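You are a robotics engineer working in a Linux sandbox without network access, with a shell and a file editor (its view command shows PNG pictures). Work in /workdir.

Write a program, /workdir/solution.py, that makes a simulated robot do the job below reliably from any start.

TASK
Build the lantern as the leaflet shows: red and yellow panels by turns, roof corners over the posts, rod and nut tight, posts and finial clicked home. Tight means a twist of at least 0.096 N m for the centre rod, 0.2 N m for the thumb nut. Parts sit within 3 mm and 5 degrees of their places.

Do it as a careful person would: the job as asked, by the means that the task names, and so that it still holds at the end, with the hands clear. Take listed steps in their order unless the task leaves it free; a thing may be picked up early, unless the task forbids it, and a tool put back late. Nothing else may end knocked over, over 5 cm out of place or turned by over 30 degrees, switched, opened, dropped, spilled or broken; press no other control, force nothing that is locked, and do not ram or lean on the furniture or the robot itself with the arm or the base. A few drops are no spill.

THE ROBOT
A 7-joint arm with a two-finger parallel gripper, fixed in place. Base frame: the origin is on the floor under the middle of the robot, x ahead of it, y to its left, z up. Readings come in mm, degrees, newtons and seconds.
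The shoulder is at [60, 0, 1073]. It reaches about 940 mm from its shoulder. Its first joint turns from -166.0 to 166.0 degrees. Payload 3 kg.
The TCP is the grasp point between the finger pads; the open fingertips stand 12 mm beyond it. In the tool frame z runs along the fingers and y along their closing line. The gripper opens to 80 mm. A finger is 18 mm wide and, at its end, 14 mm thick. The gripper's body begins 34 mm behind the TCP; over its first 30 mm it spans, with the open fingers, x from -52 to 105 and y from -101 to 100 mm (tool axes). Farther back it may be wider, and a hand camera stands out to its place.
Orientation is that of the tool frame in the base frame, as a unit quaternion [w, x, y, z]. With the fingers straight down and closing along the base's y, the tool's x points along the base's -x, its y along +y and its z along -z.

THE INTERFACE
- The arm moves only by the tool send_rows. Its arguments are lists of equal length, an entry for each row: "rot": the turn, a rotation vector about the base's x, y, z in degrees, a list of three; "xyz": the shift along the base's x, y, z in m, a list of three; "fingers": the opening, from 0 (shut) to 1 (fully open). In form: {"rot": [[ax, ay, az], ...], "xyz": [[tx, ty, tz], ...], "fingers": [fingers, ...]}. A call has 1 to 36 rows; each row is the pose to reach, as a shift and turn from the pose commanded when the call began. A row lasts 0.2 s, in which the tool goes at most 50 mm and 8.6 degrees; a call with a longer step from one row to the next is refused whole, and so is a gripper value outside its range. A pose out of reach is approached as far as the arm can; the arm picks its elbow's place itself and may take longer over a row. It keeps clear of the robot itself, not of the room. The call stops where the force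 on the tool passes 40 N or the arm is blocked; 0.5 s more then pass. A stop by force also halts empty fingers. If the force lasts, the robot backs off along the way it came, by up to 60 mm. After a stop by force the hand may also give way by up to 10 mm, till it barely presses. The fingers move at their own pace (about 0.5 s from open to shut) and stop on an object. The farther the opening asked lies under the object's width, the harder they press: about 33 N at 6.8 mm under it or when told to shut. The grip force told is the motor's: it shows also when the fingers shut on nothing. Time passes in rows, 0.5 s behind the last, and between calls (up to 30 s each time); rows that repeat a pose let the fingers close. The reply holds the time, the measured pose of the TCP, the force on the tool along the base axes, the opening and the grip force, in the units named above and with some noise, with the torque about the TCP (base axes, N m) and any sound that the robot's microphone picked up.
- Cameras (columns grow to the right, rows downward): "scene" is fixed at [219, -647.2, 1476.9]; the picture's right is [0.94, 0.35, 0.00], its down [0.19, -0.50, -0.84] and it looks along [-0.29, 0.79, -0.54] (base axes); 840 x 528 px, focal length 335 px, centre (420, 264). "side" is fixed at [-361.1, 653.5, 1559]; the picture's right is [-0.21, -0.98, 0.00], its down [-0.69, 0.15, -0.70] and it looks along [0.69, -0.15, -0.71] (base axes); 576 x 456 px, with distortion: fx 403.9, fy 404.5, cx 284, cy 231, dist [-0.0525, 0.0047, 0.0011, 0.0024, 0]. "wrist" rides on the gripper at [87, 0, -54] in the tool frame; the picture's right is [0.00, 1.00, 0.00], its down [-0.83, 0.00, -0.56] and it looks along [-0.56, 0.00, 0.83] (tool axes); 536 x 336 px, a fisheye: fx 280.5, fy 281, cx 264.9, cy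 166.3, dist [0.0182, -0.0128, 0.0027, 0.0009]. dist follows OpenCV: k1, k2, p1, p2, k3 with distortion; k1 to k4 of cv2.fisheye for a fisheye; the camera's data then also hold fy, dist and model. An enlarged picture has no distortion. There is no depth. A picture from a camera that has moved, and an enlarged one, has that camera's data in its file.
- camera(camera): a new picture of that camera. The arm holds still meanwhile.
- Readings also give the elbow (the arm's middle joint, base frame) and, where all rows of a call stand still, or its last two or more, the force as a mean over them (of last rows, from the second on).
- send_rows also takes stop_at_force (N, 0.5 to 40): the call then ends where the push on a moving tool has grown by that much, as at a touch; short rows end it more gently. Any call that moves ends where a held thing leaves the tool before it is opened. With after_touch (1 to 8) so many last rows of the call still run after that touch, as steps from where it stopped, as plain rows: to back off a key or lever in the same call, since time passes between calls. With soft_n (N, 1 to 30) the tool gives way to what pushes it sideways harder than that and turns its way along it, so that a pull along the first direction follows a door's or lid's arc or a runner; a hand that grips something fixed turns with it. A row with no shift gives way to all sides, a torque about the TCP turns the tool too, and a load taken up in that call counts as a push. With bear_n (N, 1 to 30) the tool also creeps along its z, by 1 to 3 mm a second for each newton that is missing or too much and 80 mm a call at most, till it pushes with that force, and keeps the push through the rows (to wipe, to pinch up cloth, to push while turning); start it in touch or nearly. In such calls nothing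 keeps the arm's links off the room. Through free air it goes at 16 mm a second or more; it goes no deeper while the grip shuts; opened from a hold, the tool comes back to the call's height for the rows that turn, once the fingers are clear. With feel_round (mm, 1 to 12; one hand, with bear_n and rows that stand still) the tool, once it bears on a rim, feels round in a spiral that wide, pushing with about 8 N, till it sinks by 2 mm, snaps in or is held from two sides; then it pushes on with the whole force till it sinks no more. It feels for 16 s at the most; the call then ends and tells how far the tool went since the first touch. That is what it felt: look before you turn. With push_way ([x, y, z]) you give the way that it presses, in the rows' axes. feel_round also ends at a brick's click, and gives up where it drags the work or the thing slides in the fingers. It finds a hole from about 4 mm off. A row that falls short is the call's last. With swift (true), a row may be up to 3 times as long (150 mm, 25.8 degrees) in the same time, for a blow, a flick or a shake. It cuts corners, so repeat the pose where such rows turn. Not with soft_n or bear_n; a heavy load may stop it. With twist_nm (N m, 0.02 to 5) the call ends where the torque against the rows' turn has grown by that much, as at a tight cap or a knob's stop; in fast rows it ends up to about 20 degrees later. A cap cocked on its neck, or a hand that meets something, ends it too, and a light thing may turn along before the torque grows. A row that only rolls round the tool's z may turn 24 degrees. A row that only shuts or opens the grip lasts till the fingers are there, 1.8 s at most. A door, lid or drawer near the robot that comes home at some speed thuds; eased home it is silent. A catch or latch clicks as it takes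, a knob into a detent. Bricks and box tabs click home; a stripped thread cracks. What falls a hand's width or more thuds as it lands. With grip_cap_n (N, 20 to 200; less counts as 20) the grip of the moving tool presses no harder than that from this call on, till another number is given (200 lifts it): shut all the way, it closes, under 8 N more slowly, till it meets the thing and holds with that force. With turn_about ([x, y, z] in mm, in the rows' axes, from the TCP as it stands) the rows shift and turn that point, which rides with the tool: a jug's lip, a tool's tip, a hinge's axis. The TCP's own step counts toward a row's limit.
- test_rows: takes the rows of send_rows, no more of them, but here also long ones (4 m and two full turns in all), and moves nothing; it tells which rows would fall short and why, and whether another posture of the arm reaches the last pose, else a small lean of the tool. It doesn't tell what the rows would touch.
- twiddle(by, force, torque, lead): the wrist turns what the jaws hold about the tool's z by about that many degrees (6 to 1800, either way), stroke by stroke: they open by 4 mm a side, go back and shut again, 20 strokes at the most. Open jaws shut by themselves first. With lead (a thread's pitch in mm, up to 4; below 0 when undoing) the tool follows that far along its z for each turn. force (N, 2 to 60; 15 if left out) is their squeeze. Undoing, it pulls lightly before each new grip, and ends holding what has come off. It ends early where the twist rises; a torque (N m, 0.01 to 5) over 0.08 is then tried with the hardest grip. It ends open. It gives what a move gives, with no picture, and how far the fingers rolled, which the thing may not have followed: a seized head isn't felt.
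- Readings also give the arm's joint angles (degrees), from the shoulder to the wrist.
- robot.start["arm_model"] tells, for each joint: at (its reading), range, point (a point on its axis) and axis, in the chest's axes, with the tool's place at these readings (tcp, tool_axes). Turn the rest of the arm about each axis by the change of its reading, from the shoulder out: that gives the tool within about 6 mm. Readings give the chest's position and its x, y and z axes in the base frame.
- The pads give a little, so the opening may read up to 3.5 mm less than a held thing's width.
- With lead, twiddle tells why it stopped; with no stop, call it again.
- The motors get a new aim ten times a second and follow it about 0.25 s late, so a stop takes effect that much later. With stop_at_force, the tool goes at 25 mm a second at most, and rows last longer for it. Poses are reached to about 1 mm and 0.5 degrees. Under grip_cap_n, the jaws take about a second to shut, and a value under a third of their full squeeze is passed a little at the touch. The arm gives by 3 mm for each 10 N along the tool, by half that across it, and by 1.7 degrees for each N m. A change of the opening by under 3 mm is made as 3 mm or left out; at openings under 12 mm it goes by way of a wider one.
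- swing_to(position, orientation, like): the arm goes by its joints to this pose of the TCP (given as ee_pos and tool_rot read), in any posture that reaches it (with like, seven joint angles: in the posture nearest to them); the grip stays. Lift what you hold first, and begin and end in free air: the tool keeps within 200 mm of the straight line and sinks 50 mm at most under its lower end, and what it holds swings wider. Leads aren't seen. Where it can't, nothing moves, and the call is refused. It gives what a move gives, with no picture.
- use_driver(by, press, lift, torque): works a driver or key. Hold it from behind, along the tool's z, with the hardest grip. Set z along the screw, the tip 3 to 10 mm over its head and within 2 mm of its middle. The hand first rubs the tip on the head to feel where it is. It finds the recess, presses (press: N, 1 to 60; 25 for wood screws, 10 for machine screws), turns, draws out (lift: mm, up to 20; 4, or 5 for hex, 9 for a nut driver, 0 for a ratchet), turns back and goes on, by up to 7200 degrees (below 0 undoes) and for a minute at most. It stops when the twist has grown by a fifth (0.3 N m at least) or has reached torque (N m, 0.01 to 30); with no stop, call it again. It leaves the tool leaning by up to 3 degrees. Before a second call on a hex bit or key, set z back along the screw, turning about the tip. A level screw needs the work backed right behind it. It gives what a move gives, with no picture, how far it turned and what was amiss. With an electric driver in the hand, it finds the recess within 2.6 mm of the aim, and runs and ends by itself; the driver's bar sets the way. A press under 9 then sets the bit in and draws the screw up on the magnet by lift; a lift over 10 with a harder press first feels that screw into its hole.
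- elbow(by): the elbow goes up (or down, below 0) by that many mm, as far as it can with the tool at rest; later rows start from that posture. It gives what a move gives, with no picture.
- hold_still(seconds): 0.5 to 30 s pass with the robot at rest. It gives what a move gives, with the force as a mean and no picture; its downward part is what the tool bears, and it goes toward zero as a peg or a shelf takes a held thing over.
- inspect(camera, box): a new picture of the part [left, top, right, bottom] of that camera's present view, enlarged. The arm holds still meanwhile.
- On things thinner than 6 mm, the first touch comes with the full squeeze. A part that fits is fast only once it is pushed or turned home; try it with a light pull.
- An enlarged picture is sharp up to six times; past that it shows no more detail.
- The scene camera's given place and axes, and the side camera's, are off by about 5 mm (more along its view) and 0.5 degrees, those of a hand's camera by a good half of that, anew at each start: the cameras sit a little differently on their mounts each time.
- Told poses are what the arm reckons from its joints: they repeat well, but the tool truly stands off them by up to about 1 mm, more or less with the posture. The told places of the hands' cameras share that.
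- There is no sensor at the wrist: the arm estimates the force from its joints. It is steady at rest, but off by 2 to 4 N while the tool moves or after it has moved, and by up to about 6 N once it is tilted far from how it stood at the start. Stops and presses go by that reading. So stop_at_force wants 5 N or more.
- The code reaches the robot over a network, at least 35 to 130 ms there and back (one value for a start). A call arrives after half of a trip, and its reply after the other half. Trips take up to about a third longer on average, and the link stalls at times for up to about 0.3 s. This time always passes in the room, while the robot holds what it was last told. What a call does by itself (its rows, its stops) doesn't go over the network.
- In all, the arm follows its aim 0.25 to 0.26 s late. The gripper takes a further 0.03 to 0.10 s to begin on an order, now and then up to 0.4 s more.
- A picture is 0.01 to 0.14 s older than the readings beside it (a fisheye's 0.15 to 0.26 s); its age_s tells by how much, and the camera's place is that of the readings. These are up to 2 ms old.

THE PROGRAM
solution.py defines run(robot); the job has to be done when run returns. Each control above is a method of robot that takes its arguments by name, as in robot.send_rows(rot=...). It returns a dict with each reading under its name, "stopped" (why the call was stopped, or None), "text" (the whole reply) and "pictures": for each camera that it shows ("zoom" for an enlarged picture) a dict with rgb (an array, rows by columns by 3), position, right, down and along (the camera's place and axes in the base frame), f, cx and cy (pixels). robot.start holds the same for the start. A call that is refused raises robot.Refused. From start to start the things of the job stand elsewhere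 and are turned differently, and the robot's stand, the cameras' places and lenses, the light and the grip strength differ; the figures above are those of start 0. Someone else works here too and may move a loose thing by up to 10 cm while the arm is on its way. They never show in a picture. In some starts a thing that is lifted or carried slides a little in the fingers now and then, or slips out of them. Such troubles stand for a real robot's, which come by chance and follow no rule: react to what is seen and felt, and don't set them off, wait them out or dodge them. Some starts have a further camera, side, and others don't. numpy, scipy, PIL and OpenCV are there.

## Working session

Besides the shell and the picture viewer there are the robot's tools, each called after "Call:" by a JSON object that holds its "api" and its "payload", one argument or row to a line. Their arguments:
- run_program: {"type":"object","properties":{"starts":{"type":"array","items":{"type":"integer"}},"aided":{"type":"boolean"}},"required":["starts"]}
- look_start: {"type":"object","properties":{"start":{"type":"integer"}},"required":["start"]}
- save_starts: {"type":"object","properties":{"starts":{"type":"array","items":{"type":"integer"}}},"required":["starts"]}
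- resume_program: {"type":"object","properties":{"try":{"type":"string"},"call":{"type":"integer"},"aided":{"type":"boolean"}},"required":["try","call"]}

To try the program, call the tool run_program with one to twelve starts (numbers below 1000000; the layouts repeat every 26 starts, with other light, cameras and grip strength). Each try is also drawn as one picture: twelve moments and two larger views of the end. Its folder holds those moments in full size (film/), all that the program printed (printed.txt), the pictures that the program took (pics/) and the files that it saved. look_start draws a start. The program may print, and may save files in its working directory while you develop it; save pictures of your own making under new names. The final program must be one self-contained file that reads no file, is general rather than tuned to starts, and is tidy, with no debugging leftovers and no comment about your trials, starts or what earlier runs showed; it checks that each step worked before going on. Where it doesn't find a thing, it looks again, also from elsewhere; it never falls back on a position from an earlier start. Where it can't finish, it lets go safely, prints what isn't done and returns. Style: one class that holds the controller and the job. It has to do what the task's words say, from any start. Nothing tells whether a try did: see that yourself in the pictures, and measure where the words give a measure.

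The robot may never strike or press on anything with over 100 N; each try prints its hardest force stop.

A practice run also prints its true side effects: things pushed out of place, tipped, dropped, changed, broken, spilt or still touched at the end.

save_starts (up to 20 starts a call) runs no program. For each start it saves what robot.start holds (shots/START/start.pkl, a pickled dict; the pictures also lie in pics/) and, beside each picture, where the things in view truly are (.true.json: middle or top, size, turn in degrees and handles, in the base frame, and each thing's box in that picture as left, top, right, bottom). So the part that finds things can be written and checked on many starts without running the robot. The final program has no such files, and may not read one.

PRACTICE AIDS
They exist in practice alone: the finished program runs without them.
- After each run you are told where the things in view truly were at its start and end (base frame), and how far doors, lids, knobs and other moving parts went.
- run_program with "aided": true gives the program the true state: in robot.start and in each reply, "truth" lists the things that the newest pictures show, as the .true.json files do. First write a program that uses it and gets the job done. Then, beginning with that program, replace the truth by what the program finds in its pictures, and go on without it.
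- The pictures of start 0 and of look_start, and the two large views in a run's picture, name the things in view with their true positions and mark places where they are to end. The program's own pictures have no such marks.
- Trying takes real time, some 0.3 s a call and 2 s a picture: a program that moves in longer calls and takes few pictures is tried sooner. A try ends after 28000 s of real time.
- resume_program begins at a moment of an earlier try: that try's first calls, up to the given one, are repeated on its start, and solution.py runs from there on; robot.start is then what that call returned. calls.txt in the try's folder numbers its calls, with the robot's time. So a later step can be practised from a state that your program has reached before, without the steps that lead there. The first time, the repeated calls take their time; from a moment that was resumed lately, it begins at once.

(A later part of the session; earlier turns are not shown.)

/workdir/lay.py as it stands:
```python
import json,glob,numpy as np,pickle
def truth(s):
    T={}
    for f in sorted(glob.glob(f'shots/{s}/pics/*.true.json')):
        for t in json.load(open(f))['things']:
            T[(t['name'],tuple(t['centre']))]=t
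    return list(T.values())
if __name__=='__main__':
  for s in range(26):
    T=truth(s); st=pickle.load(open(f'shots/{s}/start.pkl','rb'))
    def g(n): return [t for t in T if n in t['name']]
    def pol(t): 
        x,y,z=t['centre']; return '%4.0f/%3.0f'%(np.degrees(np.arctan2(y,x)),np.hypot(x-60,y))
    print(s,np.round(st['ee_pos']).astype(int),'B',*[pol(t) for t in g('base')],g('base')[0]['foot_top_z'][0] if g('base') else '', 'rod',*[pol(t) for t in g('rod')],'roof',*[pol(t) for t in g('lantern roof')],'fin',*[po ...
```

```bash
cd /workdir && cat src/d_class.py
```

```text
# ---------------------------------------------------------------- the robot and the job

FULL_STRETCH = 715.0


class LanternBuilder:
    """Drives the arm and builds the lantern. A step that goes wrong raises RuntimeError."""

    def __init__(self, robot):
        self.robot = robot
        self.shoulder = np.add(robot.start["chest position"], robot.start["arm_model"]["point"][1])
        self.mount = np.eye(4)
        self.cast = np.zeros(2)
        self.table = None
        self.base = None
        self.things = []
        self.racks = []
        self.held = None
        self.hold = None
        self.sounds = []
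        self.read(robot.start)
        self.aim = self.tool
        self.opening = 80.0
        self.wide_view = self.view_of(robot.start["pictures"]["wrist"])

    # ------------------------------------------------------------ moving

    def read(self, reply):
        w, x, y, z = reply["tool_rot"]
        self.tool = pose(reply["ee_pos"], Rotation.from_quat([x, y, z, w]).as_rotvec(degrees=True))
        self.width = reply["gripper_width"]
        self.sounds += [reply["heard"]] if reply.get("heard") else []
        self.reply = reply
        return reply

    def rows(self, poses):
        return dict(rot=[turn_of(goal @ inv(self.aim)).tolist() for goal in poses],
                    xyz=[((goal - self.aim)[:3, 3] / 1000).tolist() for goal in poses],
                    fingers=[float(np.clip(self.opening / 80, 0, 1))] * len(poses))

    def send(self, poses, **options):
        """Sends the tool through the poses. False where it was stopped or fell short."""
        for first in range(0, len(poses), 21):
            chunk = poses[first:first + 21]
            reply = self.read(self.robot.send_rows(**self.rows(chunk), **options))
            if reply["stopped"] or "short" in reply["text"]:
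                self.aim = self.tool
                return False
            self.aim = self.tool if "bear_n" in options else chunk[-1]
        return True

    def posture(self, tool):
        """The tool's turn about the vertical from straight ahead of the arm, and its lean."""
        relative = spin(-bearing(tool[:3, 3] - self.shoulder)) @ tool @ inv(hand_pose((0, 0, 0)))
        *_, z, w = Rotation.from_matrix(relative[:3, :3]).as_quat()
        yaw = (2 * np.degrees(np.arctan2(z, w)) + 135) % 360 - 135
        return np.array([*turn_of(relative @ spin(-yaw))[:2], yaw])

    def path(self, start, goal, step=40.0, turn_step=7.0):
        """Poses along a straight line, turning the way that keeps the last joint in its range."""
        first, last = self.posture(start), self.posture(goal)
        ends = start[:3, 3], goal[:3, 3]
        sweep = abs(bearing(ends[1] - self.shoulder) - bearing(ends[0] - self.shoulder))
        count = int(max(norm(ends[1] - ends[0]) / step, (norm(last - first) + sweep) / turn_step)) + 1
        poses = []
        for share in np.arange(1, count + 1) / count:
            at, (*lean, yaw) = ends[0] + share * (ends[1] - ends[0]), first + share * (last - first)
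            poses.append(pose(at, (0, 0, bearing(at - self.shoulder))) @ pose(turn=(*lean, 0)) @ hand_pose((0, 0, 0), yaw))
        return poses

    def move(self, goal, step=40.0, **options):
        return self.send(self.path(self.aim, goal, step) + [goal], **options)

    def grip(self, opening):
        self.opening = opening
        self.send([self.aim] * 4)

    def stretch(self, tool):
        """How far the wrist is from the shoulder."""
        arm = (tool[:3, 3] - self.shoulder) @ tool[:3, :3]
        return np.hypot(arm[2] - 207, norm(arm[:2]) - 88)

    def in_reach(self, tool):
        """The pose, drawn toward the robot as far as the arm needs."""
        while self.stretch(tool) > FULL_STRETCH and norm(tool[:2, 3] - self.shoulder[:2]) > 400:
            tool = pose(-3 * heading(bearing(tool[:3, 3] - self.shoulder))) @ tool
        return tool

    def can_pass(self, waypoints):
        """Whether the arm's joints can follow the waypoints from where it is."""
        poses = [step for start, goal in zip([self.aim, *waypoints], waypoints)
                 for step in self.path(start, goal, 400, 60)]
        return "would fall short" not in self.robot.test_rows(**self.rows(poses[:36]))

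    # ------------------------------------------------------------ keeping clear

    def solids(self, without=None):
        """The racks and all things but the one named and the one held."""
        things = [thing for thing in self.things if thing is not without and thing is not self.held]
        return self.racks + [solid for thing in things for solid in placed(thing.pose, thing.model.solids)]

    @staticmethod
    def clearance(points, solids, ground):
        """How far the points keep from the solids and from the ground, up to 30 mm."""
        low, high = points.min(0) - 30, points.max(0) + 30
        least = min(30.0, low[2] + 30 - ground)
        for solid in solids:
            middle, extent = solid[0][:3, 3], np.abs(solid[0][:3, :3]) @ solid[1]
            if (middle + extent > low).all() and (middle - extent < high).all():
                near = points[(np.abs(points - middle) < extent + 30).all(1)]
                least = min(least, distances(near, [solid]).min(initial=30))
        return least

    def above_things(self, tool):
        """The pose, raised as far as the empty hand needs to be well clear."""
        while self.clearance(moved(tool, hand_skin(80)), self.solids(), self.table) < 25:
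            tool = self.in_reach(raised(tool, 15))
        return tool

    def route(self, goal):
        """Waypoints to the goal through free air: straight, or else over the things, as low as may be."""
        load = hand_skin(max(self.opening, self.width))
        if self.held:
            load = np.vstack([load, moved(self.hold, self.held.model.skin)])
        solids, ground = self.solids(), self.table + TRAY_HEIGHT

        def room(tool):
            return self.clearance(moved(tool, load), solids, ground)

        def clear(start, end, margin):
            return all(room(tool) >= margin for tool in self.path(start, end, 12))

        start = self.aim
        if clear(start, goal, 18):
            return [goal]
        for height in np.arange(max(start[2, 3], goal[2, 3]), self.table + 520, 20):
            up, over = (self.in_reach(raised(end, height - end[2, 3])) for end in (start, goal))
            if (min(room(up), room(over)) >= 18 and clear(up, over, 18)
                    and clear(start, up, min(8, room(start) - 1)) and clear(over, goal, min(8, room(goal) - 1))):
                return [up, over, goal]
        raise RuntimeError("there is no clear way")

    def travel(self, goal):
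        waypoints = self.route(goal) if self.table else [goal]
        poses = [step for start, end in zip([self.aim, *waypoints], waypoints) for step in [*self.path(start, end), end]]
        if not self.send(poses + [goal]):
            raise RuntimeError("the arm did not get through")
        if norm((self.tool - goal)[:3, 3]) > 1.5 or norm(turn_of(self.tool @ inv(goal))) > 1:
            self.aim = self.tool
            self.move(goal)

    def stances(self, part, where, grasp, rise, opening, best_yaw=20):
        """The usable tool poses for a grasp of the part at a pose, as (cost, spin), best first."""
        solids, options = self.solids(part), []
        ground = min(moved(where, part.model.skin)[:, 2].min(), self.table + TRAY_HEIGHT)
        for angle in part.model.spins:
            tool = where @ spin(angle) @ grasp
            lean_side, lean_out, yaw = self.posture(tool)
            stretch = max(self.stretch(tool), self.stretch(raised(tool, rise)))
            if stretch > FULL_STRETCH or not -105 < yaw < 195 or np.hypot(lean_side, lean_out) > 68:
                continue
            room = self.clearance(moved(tool, hand_skin(opening)), solids, -np.inf)
            arm_room = self.clearance(moved(tool, ARM_SKIN), [], ground)
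            if room > 1.5 and arm_room > 8 and moved(tool, skin(fingers(opening), 30))[:, 2].min() > ground:
                cost = 40 / min(room, 15) + 40 / arm_room + 3 * ramp(stretch, 685, FULL_STRETCH) + abs(yaw - best_yaw) / 100
                options.append((cost, angle))
        return sorted(options)

    # ------------------------------------------------------------ looking

    def view_of(self, picture):
        axes = Rotation.from_matrix(np.stack([picture["right"], picture["down"], picture["along"]], 1))
        self.tool[:3, :3] = axes.as_matrix() @ LENS[:3, :3].T
        image = cv2.GaussianBlur(picture["rgb"].astype(np.float32), (0, 0), 0.8)
        return SimpleNamespace(
            tool=self.tool, camera=self.tool @ LENS @ self.mount, cast=self.cast, image=image, edges=edge_field(image),
            focal=np.array([picture["f"], picture.get("fy", picture["f"])]),
            centre=np.array([picture["cx"], picture["cy"]]) - 0.5,
            fisheye=picture["dist"] if picture.get("model") == "fisheye" else None,
            hand=placed(self.tool, fingers(self.width) + PALM[:1]))

    def look(self):
        return self.view_of(self.robot.camera(camera="wrist")["pictures"]["wrist"])

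    def look_at(self, points, margin=8.0):
        """An enlarged picture of the points, with a margin in mm."""
        wide = SimpleNamespace(**{**vars(self.wide_view), "camera": self.tool @ LENS @ self.mount})
        size = np.array(wide.image.shape[1::-1])
        pixels = np.clip(project(wide, points), 0, size)
        pad = margin * wide.focal[0] / norm(points.mean(0) - wide.camera[:3, 3])
        span = int(max(np.ptp(pixels, axis=0).max() + 2 * pad, 60))
        if span > size.min():
            return self.look()
        corner = np.clip((pixels.min(0) + pixels.max(0) - span) / 2, 0, size - span).astype(int)
        reply = self.robot.inspect(camera="wrist", box=[*corner.tolist(), *(corner + span).tolist()])
        return self.view_of(reply["pictures"]["zoom"])

    def viewpoint(self, target, yaw, lean, distance):
        """The pose from which the camera has the target in the middle; yaw is from straight ahead."""
        tool = hand_pose(target, bearing(target - self.shoulder) + yaw, lean)
        return self.in_reach(tool @ pose(-moved(LENS, (0, -0.07 * distance, distance))))

    def fit(self, views, thing, spread, **options):
        """The thing's pose in the views, and the share of its outline that they show."""
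        others = self.solids(thing)
        if self.held and self.held is not thing:
            others += placed(self.tool @ self.hold, self.held.model.solids)
        return fit_outline(views, thing.model, thing.pose, spread, others=others, **options)

    def search(self, kind, views, rests, places, spread=(5, 5, 1, 0, 0, 4), without=None):
        """The best match for a kind of thing in the views, resting in one of the ways at one of the places."""
        model = SHAPES[kind]
        alike = [thing for thing in self.things if thing is not without and thing.kind != "leaflet"
                 and thing.model.colour in model.colour]
        maps = likeness(views, model.colour, [s for thing in alike for s in placed(thing.pose, thing.model.solids)])
        best = SimpleNamespace(kind=kind, model=model, pose=None, seat=None, score=0.0)
        for start in colour_places(maps, model, rests, places, 8):
            others = self.solids(without) + placed(start, model.rack)
            found = fit_outline(views, model, start, spread, others=others)
            inside, around = (colour_share(maps, moved(found.pose, p)) for p in (model.inside, model.around))
            score = found.support * (inside - 0.5 * around) * ramp(found.seen, 0.1, 0.35)
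            if score > best.score:
                best.pose, best.score = found.pose, score
        return best

    def overview(self, azimuth, radius=400.0, lean=5.0):
        height = self.table + 430 if self.table else self.shoulder[2] + 100
        self.travel(hand_pose(self.shoulder * (1, 1, 0) + radius * heading(azimuth) + height * UP, azimuth, lean))
        return self.look()

    def floor_plan(self, step):
        """A grid of all places that the arm could get at."""
        places = grid(950, step)
        return places[norm(places, axis=1) > 330] + self.shoulder * (1, 1, 0)

    def table_places(self, views, without=None):
        """The places that the views show on the table top and that no known thing covers."""
        places = self.floor_plan(4)
        places = places[norm(places[:, :2] - self.base.pose[:2, 3], axis=1) < 640]
        circle = 40 * heading(np.arange(0, 360, 45)) + self.table * UP
        places = places[colour_share(likeness(views, "warm"), places[:, None] + circle) > 0.35]
        things = [s for thing in self.things if thing is not without for s in placed(thing.pose, thing.model.solids)]
        return places[distances(places + (self.table + 12) * UP, things) > 0]

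    def find_base(self):
        """Sweeps round from where the hand is till the base shows."""
        here = np.clip(np.round(bearing(self.tool[:3, 3] - self.shoulder) / 30) * 30, 0, 60)
        rests = [pose(height * UP, (0, 0, angle)) for angle in range(0, 60, 12)
                 for height in self.shoulder[2] - np.arange(220, 450, 16)]
        views = [self.overview(here)]
        for azimuth in sorted({30, 60, 0, 90, -30, -60} - {here}, key=lambda a: abs(a - (here + 35) / 2)):
            views.append(self.overview(azimuth))
            base = self.search("base", views, rests, self.floor_plan(10), (8, 8, 8, 0, 0, 5))
            if base.score > 0.45:
                self.base, self.table, base.seat = base, base.pose[2, 3], np.eye(4)
                self.things.append(base)
                return
        raise RuntimeError("the base was not found")

    def calibrate(self):
        """Looks at the base from all sides to learn how the camera sits on the hand."""
        views, top = [], moved(self.base.pose, BASE_HEIGHT * UP)
        for yaw, lean in ((-90, 0), (0, -25), (0, 0), (0, 20), (90, 0), (180, 0)):
            self.travel(self.viewpoint(top, yaw, lean, 250 + 2 * max(lean, 0)))
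            views.append(self.look_at(moved(self.base.pose, self.base.model.edges[:, :3])))
        for spread, slack in (((5, 5, 5, 0, 0, 2), (2.5, 2.5, 2.5, 0.4, 0.4, 0.4)), ((2, 2, 2, 0, 0, 1), (1, 1, 1, 0.3, 0.3, 0.3))):
            found = self.fit(views, self.base, spread, mount_spread=slack)
            self.base.pose, self.mount = found.pose, self.mount @ found.mount
            for view in views:
                view.camera = view.camera @ found.mount
        if found.support < 0.6:
            raise RuntimeError("the base could not be measured")
        self.table = self.base.pose[2, 3]

    def survey(self):
        """Finds all parts, and the leaflet's stand, which the hand has to keep clear of."""
        ahead, distance = bearing(self.base.pose[:3, 3] - self.shoulder), apart(self.base.pose, pose(self.shoulder))
        views = [self.overview(ahead + side, distance - 180 + abs(side)) for side in (33, 0, -27)]
        wood = sample(tint(views[1].image), project(views[1], moved(self.base.pose, self.base.model.inside * 0.5 + 20 * UP))[None])
        self.cast += np.clip(np.median(wood[0], 0) - (0.45, 0.24), -0.12, 0.12)
        for kind, least in (("leaflet", 0.45), ("roof", 0.45), ("frame", 0.45), ("post row", 0.4), ("panel row", 0.35),
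                            ("rod", 0.4), ("lamp", 0.45), ("nut", 0.5), ("finial", 0.5)):
            spread = (15, 15, 2, 0, 0, 4) if kind == "leaflet" else (5, 5, 1, 0, 0, 2 if "row" in kind else 6)
            for azimuth in (None, 15, -15, 48, -42):
                if azimuth:
                    views.append(self.overview(ahead + azimuth, distance - 100, -5))
                thing = self.search(kind, views, self.rests(kind, ahead), self.table_places(views), spread)
                if thing.score > least:
                    self.racks += placed(thing.pose, thing.model.rack)
                    self.things += self.unracked(thing, views) if "row" in kind else [thing]
                    break

    def rests(self, kind, ahead):
        """The ways in which a kind of thing is laid out."""
        tray = (self.table + TRAY_HEIGHT) * UP
        if kind == "leaflet":
            return [pose((self.table + 2) * UP, (0, 0, ahead + a)) @ pose(turn=(0, -60, 0)) for a in range(-40, 41, 8)]
        if kind == "finial":
            return [pose(tray)] + [pose(tray + height * UP, (0, 0, a)) @ pose(turn=(0, tilt, 0))
                                   for a in range(0, 360, 30) for tilt, height in ((83, 9), (60, 0))]
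        angles = ahead + np.arange(-30, 31, 3) if "row" in kind else range(0, 60, 6) if kind in ("roof", "frame") else [0]
        return [pose(tray + (6.5 if kind == "frame" else 0) * UP, (0, 0, angle)) for angle in angles]

    def unracked(self, row, views):
        """The six parts of a row."""
        parts = []
        for place in ROW:
            kind, where = "post", row.pose @ pose(place)
            if row.kind == "panel row":
                top = moved(where, [(x, 0, z) for x in range(-20, 21, 8) for z in (120, 125, 130)])
                kind = max(("red", "yellow"), key=lambda colour: colour_share(likeness(views, colour), top)) + " panel"
            parts.append(SimpleNamespace(kind=kind, model=SHAPES[kind], pose=where, seat=None))
        return parts
```

```bash
cd /workdir && cat src/e_job.py src/f_steps.py
```

```text
    # ------------------------------------------------------------ picking and carrying

    def loose(self, kind):
        return [thing for thing in self.things if thing.kind == kind and thing.seat is None]

    def locate(self, part):
        """Finds a loose part anew from two sides: where it was, or else farther round."""
        centre = moved(part.pose, part.model.middle)
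        ahead, others = bearing(centre - self.shoulder), self.solids(part)
        for reach, distance in ((12, 250), (130, 330), (330, 430)):
            corners = centre + (reach + part.model.radius) * np.vstack([np.eye(3), -np.eye(3)]) * (1, 1, 0.5)
            views = []
            for yaw in (-30, 50):
                self.travel(self.above_things(self.viewpoint(centre, yaw, -8, distance)))
                views.append(self.look_at(corners))
            places = grid(reach, 3) + centre * (1, 1, 0)
            places = places[distances(places + (self.table + 12) * UP, others) > 0]
            found = self.search(part.kind, views, self.rests(part.kind, ahead), places, (3, 3, 1, 0, 0, 6), part)
            if found.score > 0.45:
                part.pose = found.pose
                if part.kind == "finial":
                    part.pose = self.fit(views, part, (1, 1, 1, 5, 5, 5), about=pose(moved(part.pose, part.model.middle))).pose
                return
        raise RuntimeError(f"the {part.kind} was not found")

    def plan(self, part, seat):
        """A grasp of the part and its spin, which suit both where it lies and its seat."""
        way, options = HANDLING[part.kind], []
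        for cost, grasp in way.grasps:
            picks = self.stances(part, part.pose, grasp, way.lift, way.width + way.spare)
            puts = self.stances(part, self.base.pose @ seat, grasp, way.hover, way.width + 8,
                                185 if way.twist else 20) if picks else []
            options += [(cost + a + b, grasp, pick, put) for a, pick in picks[:4] for b, put in puts[:8]]
        for _, grasp, pick, put in sorted(options, key=lambda option: option[0])[:60]:
            there, home = part.pose @ spin(pick) @ grasp, self.base.pose @ seat @ spin(put) @ grasp
            if self.can_pass([raised(there, way.lift), there, raised(there, way.lift), raised(home, way.hover), home]):
                return spin(pick) @ grasp, put - pick
        raise RuntimeError(f"the arm finds no way to take the {part.kind}")

    def pick(self, part, seat):
        """Takes the part and lifts it. Gives the spin at which it is to go on its seat."""
        way = HANDLING[part.kind]
        grasp, put = self.plan(part, seat)
        self.opening = way.width + way.spare
        self.travel(self.in_reach(raised(part.pose @ grasp, 50)))
        view = self.look_at(moved(part.pose, part.model.skin))
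        found = self.fit([view], part, (2, 2, 0.3, way.wobble, way.wobble, 1.5))
        if found.support < 0.45:
            raise RuntimeError(f"the {part.kind} is not where it was")
        part.pose = found.pose
        there = part.pose @ grasp
        self.move(raised(there, 30))
        if not self.move(there, stop_at_force=12):
            raise RuntimeError(f"the fingers met something at the {part.kind}")
        self.grip(0)
        self.held, self.hold = part, inv(self.tool) @ part.pose
        self.hold[1, 3] -= moved(self.hold, grasp[:3, 3])[1]
        self.check_grip()
        inside = apart(part.pose, self.base.pose) < 100
        self.move(raised(there, way.hover if inside else way.lift), 15)
        self.check_grip()
        return put

    def check_grip(self):
        width = HANDLING[self.held.kind].width
        if not max(width - 4, width / 2) < self.width < width + 2.5:
            raise RuntimeError(f"the {self.held.kind} is not in the fingers")

    def guides(self, kinds):
        """The built parts of these kinds as one thing."""
        parts = [(thing.model, thing.seat) for thing in self.things if thing.kind in kinds and thing.seat is not None]
        return SimpleNamespace(kind="lantern", model=combined(parts), pose=self.base.pose)

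    def measure_lantern(self, guides, spread):
        """Follows the base, and what is built on it, where it has slid."""
        guides.pose = self.base.pose
        view = self.look_at(moved(guides.pose, guides.model.edges[:, :3]), 2 * spread)
        found = self.fit([view], guides, (spread, spread, 0.5, 0, 0, 0.7 * spread))
        if found.support < 0.5:
            raise RuntimeError("the lantern is not where it was")
        for thing in self.things:
            if thing.seat is not None:
                thing.pose = found.pose @ thing.seat

    def measure_hold(self):
        """Measures how the held part sits in the fingers, where it may have slid or turned."""
        self.check_grip()
        part, held = self.held, self.tool @ self.hold
        view = self.look_at(moved(held, part.model.skin))
        part.pose = view.tool @ self.hold
        best = self.fit([view], part, (0.1, 0.3, 0.5, 0.2, 0.05, 0.2), about=view.tool)
        steady = best.support + 0.08
        for angle in (0, -9, 9, -18, 18) if part.kind == "roof" else (0,):
            part.pose = view.tool @ self.hold @ spin(angle)
            found = self.fit([view], part, (2, 0.3, 3, 0.3, 3, 4 if part.kind == "roof" else 0.3), about=view.tool)
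            if found.support > max(best.support, steady):
                best = found
        if best.support < 0.5:
            raise RuntimeError(f"the {part.kind} has shifted in the fingers")
        part.pose, self.hold = best.pose, inv(view.tool) @ best.pose

    def present(self, seat):
        """Brings the held part over its seat, measuring both. Gives the tool's pose with the part seated."""
        way = HANDLING[self.held.kind]
        guides = self.guides(way.guides)
        height = np.median(guides.model.edges[:, 2])
        lookout = self.viewpoint(moved(self.base.pose, height * UP), 0, -15, 480 - 1.1 * height)
        side = np.sign((self.tool - lookout)[:3, 3] @ lookout[:3, 1])
        self.travel(self.in_reach(lookout @ pose((0, side * way.aside, 0))))
        self.measure_hold()
        self.measure_lantern(guides, 3)
        self.travel(raised(self.base.pose @ seat @ inv(self.hold), way.hover))
        self.check_grip()
        if way.hover < 50:
            self.measure_lantern(guides, 1)
        return self.base.pose @ seat @ inv(self.hold)

    # ------------------------------------------------------------ fitting

    def line_up(self, goal):
        """Brings the held part's foot, in free air, to where it is with the tool at the goal."""
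        self.move(goal, 10)
        for _ in range(3):
            miss = ((goal - self.tool) @ self.hold)[:3, 3]
            if norm(miss[:2]) < 0.3 and abs(miss[2]) < 1:
                break
            self.move(pose(miss) @ self.aim)

    def lower(self, home, height, step=2.0, **options):
        """Aims straight down for a height above home. Gives the height that the tool reached."""
        self.move(raised(self.aim, home[2, 3] + height - self.aim[2, 3]), step, **options)
        return self.tool[2, 3] - home[2, 3]

    def enter(self, home, gate):
        """Lowers the held part past a gate; where it lands on a rim, tries close by. Gives home, moved
        to where the part went in."""
        across = unit(home[:3, 1] * (1, 1, 0))
        offsets = NEAR_TRIES[:, :2] * HANDLING[self.held.kind].pitch @ [np.cross(UP, across), across]
        if self.lower(home, gate + 7, 5, stop_at_force=12) > gate + 9:
            raise RuntimeError(f"the {self.held.kind} met something")
        for offset in offsets:
            shifted = pose(offset) @ home
            self.line_up(raised(shifted, gate + 6.5))
            if self.lower(shifted, gate - 3) < gate:
                return shifted
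            self.lower(shifted, gate + 6.5, 10)
            self.check_grip()
        raise RuntimeError(f"the {self.held.kind} does not go in")

    def set_down(self, home):
        self.lower(home, 4, 5, stop_at_force=12)
        height = self.lower(home, -3.5)
        self.lower(home, height, 10)
        if height > 2.2:
            raise RuntimeError(f"the {self.held.kind} does not go all the way down")

    def click_home(self, home):
        """Pushes ever harder till the part clicks."""
        self.sounds.clear()
        for depth in (6, 9, 12, 15, 18):
            height = self.lower(home, -depth, 3)
            if self.sounds or self.reply["stopped"]:
                break
        self.lower(home, height, 10)
        if not self.sounds:
            raise RuntimeError(f"the {self.held.kind} did not click")

    def start_thread(self, home):
        """Presses the held part lightly on its thread and gives it most of a turn."""
        self.lower(home, THREAD_LENGTH + 3, 5, stop_at_force=12)
        height = self.lower(home, THREAD_LENGTH - 3.5)
        axis = pose((self.aim @ self.hold)[:3, 3])
        turn = self.posture(self.aim)[2] + 100
        self.send([raised(axis @ spin(-angle) @ inv(axis) @ self.aim, -angle / 360 * THREAD_LEAD)
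                   for angle in np.linspace(0, turn, int(turn / 8) + 2)[1:]])
        self.lower(home, height - turn / 360 * THREAD_LEAD, 10)

    def twiddle(self, part, by, torque):
        """Takes the part on its thread anew and turns it. Gives the turn, and whether the twist stopped it."""
        way = HANDLING[part.kind]
        top = moved(part.pose, way.grasps[0][1][:3, 3])
        self.opening = way.width + 10
        self.move(hand_pose(top, bearing(top - self.shoulder) + 100), 10)
        reply = self.read(self.robot.twiddle(by=by, force=30, torque=torque, lead=THREAD_LEAD))
        self.aim, self.opening = self.tool, self.width
        above_seat = part.pose[2, 3] - (self.base.pose @ part.seat)[2, 3]
        part.pose = raised(part.pose, -min(reply["fingers rolled"] / 360 * THREAD_LEAD, above_seat))
        return reply["fingers rolled"], "twist" in (reply["stopped"] or "")

    def tighten(self, part):
        """Runs the part down its thread, then turns it till it twice stands a twist well over the least."""
        least, turned = HANDLING[part.kind].twist, 0
        while turned < 2 * 360 * THREAD_LENGTH / THREAD_LEAD:
            turn, stopped = self.twiddle(part, 1800, 0.07)
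            turned += max(turn, 200)
            if stopped:
                break
        part.pose, stood = self.base.pose @ part.seat, 0
        for margin in (1.5, 1.5, 1.5, 1.3, 1.3, 1.15, 1.15):
            stood = stood + 1 if self.twiddle(part, 150, margin * least)[1] else 0
            if stood == 2:
                return
        raise RuntimeError(f"the {part.kind} does not get tight")

    def confirm(self, part):
        """Rises from a fitted part and looks whether it sits in its place."""
        self.move(self.in_reach(raised(self.aim, 50)), 15)
        view = self.look_at(moved(part.pose, part.model.skin))
        found = self.fit([view], part, (0.7, 0.7, 1, 0.4, 0.4, 0 if part.model.spins is ROUND else 2))
        error = inv(part.pose) @ found.pose
        if found.support < 0.4 or norm(error[:3, 3]) > 2.5 or norm(turn_of(error)) > 3.5:
            print("DOUBT", part.kind)

    def install(self, part, seat):
        """Takes a part to its seat and fits it."""
        way = HANDLING[part.kind]
        seat = seat @ spin(self.pick(part, seat))
        for attempt in range(3):
            try:
                home = self.present(seat)
                for gate in way.gates:
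                    home = self.enter(home, gate)
                (self.start_thread if way.twist else self.click_home if way.clicks else self.set_down)(home)
                break
            except RuntimeError as trouble:
                print(f"Trying again, as {trouble}.")
                self.check_grip()
                if attempt == 2:
                    raise
                over = raised(self.base.pose @ seat @ inv(self.hold), way.hover)
                self.move(raised(self.aim, max(over[2, 3] - self.aim[2, 3], 0)), 10)
        self.grip(way.width + 10)
        part.seat, part.pose, self.held = seat, self.base.pose @ seat, None
        if way.twist:
            part.pose = raised(part.pose, THREAD_LENGTH - 1)
            self.tighten(part)
        self.confirm(part)

    # ------------------------------------------------------------ the whole job

    def back_off(self):
        """Puts down what is still held, and rises."""
        if self.held and self.width > 2:
            raise RuntimeError(f"the {self.held.kind} could not be fitted")
        self.held = None
        self.grip(max(self.opening, 40))
        self.move(self.in_reach(raised(self.aim, 50)), 15)

    def fill(self, kind, seat):
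        """Gets a part of this kind into the seat."""
        part = min(self.loose(kind), key=lambda thing: apart(thing.pose, pose(self.shoulder)), default=None)
        if part is None:
            raise RuntimeError(f"no {kind} was found")
        for attempt in range(4):
            try:
                if attempt or not HANDLING[kind].wobble > 0.5:
                    self.locate(part)
                return self.install(part, seat)
            except RuntimeError as trouble:
                print(f"Trying again, as {trouble}.")
                self.back_off()
        raise RuntimeError(f"the {kind} could not be fitted")

    def build(self):
        self.find_base()
        self.calibrate()
        self.survey()
        for kind, seats in STEPS:
            for seat in sorted(seats, key=lambda seat: -apart(self.base.pose @ seat, pose(self.shoulder))):
                self.fill(kind, seat)
        self.move(self.in_reach(raised(self.aim, 60)))
```

```bash
cd /workdir && cat src/z_dev.py mock.py; ls runs/037_start3 | head -30; ls runs/037_start3/pics | head -5; ls runs/037_start3/pics | wc -l; head -20 runs/037_start3/calls.txt
```

```text
# ================= development only
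import pickle,time,traceback,sys,builtins
np.set_printoptions(precision=2,suppress=True,linewidth=200)
LOGF=[None]
def log(*a):
    if LOGF[0] is None: LOGF[0]=open('log.txt','w')
    builtins.print(*a,file=LOGF[0],flush=True)
def print(*a): log('!!',*a); builtins.print(*a)
def draw(v,items,others=()):
    im=np.ascontiguousarray(np.clip((v.image[:,:,::-1]/255.)**0.7*255,0,255).astype(np.uint8))
    for m,T in items:
        P=moved(T,outline(m,moved(inv(T),v.camera[:3,3]))[:,:3]); P=P[~hidden(v.camera[:3,3],P,[*placed(T,m.solids),*v.hand,*others])]
        for p in project(v,P):
            if np.all(np.abs(p)<5000): cv2.circle(im,tuple(int(a) for a in p*16),12,(0,255,0),-1,cv2.LINE_AA,4)
    return im
def p6(T): return '[%s | %s]'%(' '.join('%.1f'%a for a in T[:3,3]),' '.join('%.1f'%a for a in turn_of(T)))
class Counted:
    def __init__(s,r,n=0): s.r=r; s.n=n; s.start=r.start; s.Refused=r.Refused; s.spent={}; s.truth=r.start.get('truth'); s.known={}; s.quiet=set()
    def __getattr__(s,name):
        f=getattr(s.r,name)
        def g(**k):
            s.n+=1; t=time.time(); o=f(**k); s.spent[name]=s.spent.get(name,0)+time.time()-t
            if o.get('truth'): s.truth=o['truth']
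            odd=[l for l in o['text'].split('\n') if not l.startswith(('t:','joints allow','ee_pos','tool_rot','ft_force','torque','gripper_w','grip_f','joint an','elbow','chest','mean force','every row','stops so far','picture','The picture'))]
            if odd and name not in('camera','inspect'): log('   #%d %s %s: %s'%(s.n,name,{a:b for a,b in k.items() if a not in('rot','xyz','fingers')},' / '.join(odd)[:300]))
            if 'ee_pos' in o: s.trace.write('%d %s t%.1f %s w%.1f g%.0f F%s %s\n'%(s.n,name,o['t'],o['ee_pos'],o['gripper_width'],o['grip_force'],o['ft_force'],{a:b for a,b in k.items() if a not in('rot','xyz','fingers')} or '')); s.trace.flush()
            return o
        return g
NAMES={'roof':'lantern roof','base':'lantern base','lantern':'lantern base'}
class Dev(LanternBuilder):
    def __init__(s,robot,state=None):
        s.k=0; s.t0=time.time(); s.step=0; s.skip=0
        if state is None: LanternBuilder.__init__(s,Counted(robot))
        else:
            d=pickle.load(open('/workdir/runs/%s/%s.pkl'%state,'rb')); s.__dict__.update(d); s.robot=Counted(robot,d['calls']); s.reply=robot.start
            for t in s.things: t.model=SHAPES[t.kind]
        s.robot.trace=open('trace.txt','w')
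    def save(s,name):
        d={k:v for k,v in s.__dict__.items() if k not in('robot','reply','t0')}; d['calls']=s.robot.n
        w=d['wide_view']; d['wide_view']=SimpleNamespace(**{**vars(w),'image':np.zeros(w.image.shape[:2]+(1,),np.uint8),'edges':None})
        pickle.dump(d,open(name+'.pkl','wb')); log('== saved',name,'call',s.robot.n,'real %.0f s'%(time.time()-s.t0),'sim',s.reply.get('t'),{k:round(v) for k,v in s.robot.spent.items()})
    def true(s,kind,T,model):
        key=NAMES.get(kind,kind); c=moved(T,(0,0,23) if key=='lantern base' else model.middle)
        L=sorted([t for t in (s.robot.truth or []) if key in t['name']],key=lambda t:norm(np.array(t['centre'])-c))
        return 'true-fit %s tilt %d/%.1f yaw %d'%((np.array(L[0]['centre'])-c).round(1),L[0]['tilt'],tilt_of(T),L[0]['yaw']) if L else ''
    def view_of(s,picture):
        v=LanternBuilder.view_of(s,picture); v.n=s.robot.n; return v
    def look_at(s,*a,**k):
        v=LanternBuilder.look_at(s,*a,**k)
        if s.robot.truth: open('truth.txt','a').write('%d %s\n'%(s.robot.n,[(t['name'],t['centre'],t['yaw'],t['tilt']) for t in s.robot.truth]))
        return v
    def fit(s,views,thing,spread,**o):
        f=LanternBuilder.fit(s,views,thing,spread,**o); s.k+=1
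        A=o.get('about',pose(thing.pose[:3,3])); d=inv(A)@f.pose@inv(thing.pose)@A
        log(' fit%d #%d %s%s q=%.2f seen %.2f'%(s.k,s.robot.n,thing.kind,' held' if thing is s.held else '',f.support,f.seen),'d',p6(d),s.true(thing.kind,f.pose,thing.model))
        oth=s.solids(thing)+(placed(s.tool@s.hold,s.held.model.solids) if s.held and s.held is not thing else [])
        im=draw(views[0],[(thing.model,f.pose)],oth); cv2.putText(im,'%d %s %.2f'%(s.k,thing.kind,f.support),(4,30),0,0.5,(0,255,255),1); cv2.imwrite('fit%03d.jpg'%s.k,im)
        pickle.dump(dict(views=[SimpleNamespace(**{**v.__dict__,'image':None,'edges':None}) for v in views],kind=thing.kind,model=thing.model if thing.kind=='lantern' else None,pose=thing.pose,spread=spread,o=o,others=oth,result=f.pose),open('fit%03d.pkl'%s.k,'wb'))
        return f
    def search(s,kind,views,*a,**k):
        t=time.process_time(); b=LanternBuilder.search(s,kind,views,*a,**k); s.k+=1
        log(' search%d'%s.k,'#%d'%s.robot.n,kind,'%.2f'%b.score,p6(b.pose) if b.pose is not None else None,s.true(kind,b.pose,b.model) if b.pose is not None else '','%.1fs'%(time.process_time()-t))
        cv2.imwrite('fit%03d.jpg'%s.k,draw(views[-1],[(b.model,b.pose)] if b.pose is not None else []))
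        pickle.dump(dict(views=[SimpleNamespace(**{**v.__dict__,'image':None,'edges':None}) for v in views],kind=kind,result=b.pose,others=s.solids()),open('fit%03d.pkl'%s.k,'wb'))
        return b
    def plan(s,part,seat):
        t=time.process_time(); n=s.robot.n; r=LanternBuilder.plan(s,part,seat); H=s.base.pose@seat@spin(r[1])@r[0]
        log(' plan',part.kind,'pick',s.posture(part.pose@r[0]).round(),'%.0f'%s.stretch(part.pose@r[0]),'put',s.posture(H).round(),'%.0f'%s.stretch(H),'tests',s.robot.n-n,'%.1fs'%(time.process_time()-t)); return r
    def pick(s,part,seat):
        r=LanternBuilder.pick(s,part,seat); log(' picked #%d w %.1f g %.0f'%(s.robot.n,s.width,s.reply['grip_force'])); return r
    def lower(s,home,height,*a,**k):
        h=LanternBuilder.lower(s,home,height,*a,**k); s.lows.append('%.1f>%.1f'%(height,h)); return h
    lows=[]
    def enter(s,home,gate):
        s.lows=[]; n=s.robot.n
        try: h=LanternBuilder.enter(s,home,gate); log(' entered #%d gate %s at'%(s.robot.n,gate),((h-home)[:3,3]@np.array([np.cross(UP,unit(home[:3,1]*(1,1,0))),unit(home[:3,1]*(1,1,0))]).T).round(1),'calls',s.robot.n-n,*[l for l in s.lows[1:] if l.startswith('%.1f>'%(gate-3))]); return h
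        except RuntimeError: log(' not entered',gate,*s.lows); raise
        finally: s.lows=[]
    def confirm(s,part):
        log(' lows',*s.lows); s.lows=[]; return LanternBuilder.confirm(s,part)
    def fill(s,kind,seat):
        if any(t.kind==kind and t.seat is not None and apart(t.seat,seat)<5 for t in s.things): return
        s.step+=1; s.save('step%02d'%s.step); log('--- step',s.step,kind,'at',p6(seat)); LanternBuilder.fill(s,kind,seat)
    def find_base(s):
        if s.base is None: LanternBuilder.find_base(s)
    def calibrate(s):
        if not s.step: LanternBuilder.calibrate(s); log('mount',p6(s.mount))
    def survey(s):
        if not s.step: LanternBuilder.survey(s); log('cast',s.cast,[t.kind for t in s.things])
def devrun(robot,state=None,job=None):
    b=Dev(robot,state)
    try: (job or LanternBuilder.build)(b); print('DONE')
    except Exception: print(traceback.format_exc()[-900:])
    b.save('end'); builtins.print('step',b.step,'real %.0f s'%(time.time()-b.t0),'sim',b.reply.get('t'))
def ld(f):
    import glob,os
    d=pickle.load(open(f,'rb'))
    for v in d['views']:
        g=glob.glob(os.path.dirname(f)+'/pics/%03d_*.png'%v.n); v.image=cv2.GaussianBlur(cv2.imread(g[0])[:,:,::-1].astype(np.float32),(0,0),0.8); v.edges=edge_field(v.image)
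    d['model']=d.get('model') or SHAPES[d['kind']]
    return d
def refit(f,**k):
    d={**ld(f),**k}; t=time.time(); r=fit_outline(d['views'],d['model'],d['pose'],d['spread'],others=d['others'],**d['o']); return d,r
import sys,pickle,time,traceback
from lantern import *
import lantern as LN
from lay import truth
np.set_printoptions(precision=1,suppress=True,linewidth=200)
class Robot:
    def __init__(s,k):
        s.start=pickle.load(open(f'shots/{k}/start.pkl','rb')); s.T=hand_pose(s.start['ee_pos']); w,x,y,z=s.start['tool_rot']; s.T[:3,:3]=Rotation.from_quat([x,y,z,w]).as_matrix(); s.w=80; s.rows=0; s.calls=0; s.b=None; s.worst={}; s.tw=0
    def out(s,**k):
        x,y,z,w=Rotation.from_matrix(s.T[:3,:3]).as_quat(); s.calls+=1
        return dict(ee_pos=s.T[:3,3].copy(),tool_rot=[w,x,y,z],gripper_width=s.w,stopped=None,text='',**k)
    def send_rows(s,rot,xyz,fingers,**k):
        assert len(rot)<=36; T0=s.T.copy(); b=s.b
        for r,x in zip(rot,xyz):
            T=pose(turn=r)@T0; T[:3,3]=T0[:3,3]+1000*np.array(x)
            assert norm((T-s.T)[:3,3])<=50 and norm(turn_of(T@inv(s.T)))<=8.6,(norm((T-s.T)[:3,3]),norm(turn_of(T@inv(s.T))))
            s.T=T; s.rows+=1
            p=b.posture(T); rad=norm((T[:3,3]-b.shoulder)[:2])
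            for key,val in (('stretch',b.stretch(T)),('-rad',-rad),('yaw',p[2]),('-yaw',-p[2])):
                if val>s.worst.get(key,(-1e9,))[0]: s.worst[key]=(round(val),b.now)
            if b.table and s.rows%2:
                c=b.clearance(moved(T,ARM_SKIN),b.solids(),b.table+8)
                if -c>s.worst.get('-room',(-1e9,))[0]: s.worst['-room']=(round(-c),b.now)
        s.w=max(fingers[-1]*80,HANDLING[b.now].width-.5 if b.now in HANDLING else 0)
        return s.out(heard='snap')
    def test_rows(s,**k): return 'x'
    def twiddle(s,by,**k):
        r=s.out(**{'fingers rolled':20}); r['stopped']='the twist'; return r
class B(LanternBuilder):
    now='start'
    def look(s): return SimpleNamespace(tool=s.tool,camera=s.tool@LENS)
    def look_at(s,points,margin=8):
        w=SimpleNamespace(**{**vars(s.wide_view),'camera':s.tool@LENS}); sh=within(w,project(w,points)).mean()
        if sh<s.seen.get(s.now,1): s.seen[s.now]=round(float(sh),2)
        return s.look()
    def fit(s,views,thing,spread,**o): return SimpleNamespace(pose=thing.pose,support=0.9,seen=1,mount=np.eye(4))
    def search(s,kind,views,rests,places,spread=None,without=None): return SimpleNamespace(pose=without.pose,score=1)
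    def fill(s,kind,seat):
        s.now=kind; LanternBuilder.fill(s,kind,seat)
    def plan(s,part,seat):
        r=LanternBuilder.plan(s,part,seat)
        if part.kind in('finial','lamp','rod'): s.notes.append('%s %s>%s'%(part.kind,s.posture(part.pose@r[0]).round(),s.posture(s.base.pose@seat@spin(r[1])@r[0]).round()))
        return r
    def find_base(s):
        T=truth(s.k); s.table=740.
        def add(kind,P): s.things.append(SimpleNamespace(kind=kind,model=SHAPES[kind],pose=P,seat=None)); return s.things[-1]
        g=lambda n:[t for t in T if n in t['name']]
        P=lambda t,z:pose(t['centre'][:2]+[z],(0,0,t['yaw']))
        s.base=add('base',P(g('base')[0],740)); s.base.seat=np.eye(4)
        for kind,n,z in (('rod','rod',748),('lamp','lamp',748),('frame','frame',755),('roof','lantern roof',748),('nut','nut',748)): add(kind,P(g(n)[0],z))
        s.racks+=placed(s.loose('rod')[0].pose,SHAPES['rod'].rack)
        for row,n in (('post row','post'),('panel row','panel')):
            L=sorted(g(n),key=lambda t:norm(np.array(t['centre'][:2])-s.loose('rod')[0].pose[:2,3])); C=np.array([t['centre'] for t in L],float); a=bearing(C[-1]-C[0])-90
            if n=='post': C=C[0]+np.arange(6)[:,None]*50*unit(C[-1]-C[0]); L=[dict(centre=list(c)) for c in C]
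            if len(L)<6: raise SystemExit('short row')
            R=pose([*C.mean(0)[:2],748],(0,0,a)); s.racks+=placed(R,SHAPES[row].rack)
            for t in L: add('post' if n=='post' else t['name'],pose(t['centre'][:2]+[748],(0,0,a)))
        t=g('finial')[0]; add('finial',pose(t['centre'],(0,0,t['yaw']))@pose(turn=(0,t['tilt'],0))@pose(-16.5*UP))
        s.lift=s.things[-1]
    def survey(s): pass
for k in map(int,sys.argv[1:]):
    t=time.time(); r=Robot(k); b=B(r); b.k=k; r.b=b; b.seen={}; b.notes=[]
    try: b.build()
    except SystemExit as e: print(k,e); continue
    except Exception: print(traceback.format_exc()[-500:])
    print(k,'rows',r.rows,'calls',r.calls,r.worst,{a:v for a,v in b.seen.items() if v<0.6},*b.notes,'%.0fs'%(time.time()-t),flush=True)
calls.txt
end.pkl
film
film.png
fit001.jpg
fit001.pkl
fit002.jpg
fit002.pkl
fit003.jpg
fit003.pkl
fit004.jpg
fit004.pkl
fit005.jpg
fit005.pkl
fit006.jpg
fit006.pkl
fit007.jpg
fit007.pkl
fit008.jpg
fit008.pkl
fit009.jpg
fit009.pkl
fit010.jpg
fit010.pkl
fit011.jpg
fit011.pkl
fit012.jpg
fit012.pkl
fit013.jpg
fit013.pkl
000_scene.json
000_scene.png
000_side.json
000_side.png
000_wrist.json
264
1 4.8 s send_rows
2 5.6 s send_rows
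3 5.7 s camera
4 8.0 s send_rows
5 8.0 s camera
6 22.4 s send_rows
7 22.5 s inspect
8 26.6 s send_rows
9 26.7 s inspect
10 28.5 s send_rows
11 28.6 s inspect
12 30.3 s send_rows
13 30.4 s inspect
14 34.4 s send_rows
15 34.5 s inspect
16 38.2 s send_rows
17 38.3 s inspect
18 44.1 s send_rows
19 47.1 s send_rows
20 47.2 s camera
```

```bash
cd /workdir && ls runs/037_start3/pics | head -24 | tr '\n' ' '; echo; grep -c -E "camera|inspect" runs/037_start3/calls.txt; ls runs/037_start3/pics/*.png | wc -l; tail -3 runs/037_start3/calls.txt; du -sh runs; df -h /workdir | tail -1; cat runs/037_start3/pics/003*.json | head -c 600
```

```text
000_scene.json 000_scene.png 000_side.json 000_side.png 000_wrist.json 000_wrist.png 004_wrist.json 004_wrist.png 006_wrist.json 006_wrist.png 009_zoom.json 009_zoom.png 011_zoom.json 011_zoom.png 014_zoom.json 014_zoom.png 016_zoom.json 016_zoom.png 019_zoom.json 019_zoom.png 021_zoom.json 021_zoom.png 025_wrist.json 025_wrist.png 
129
132
587 1309.8 s send_rows
588 1311.0 s send_rows
589 1311.1 s inspect
978M	runs
/dev/vda        252G  2.6G   79G   4% /cat: 'runs/037_start3/pics/003*.json': No such file or directory
```

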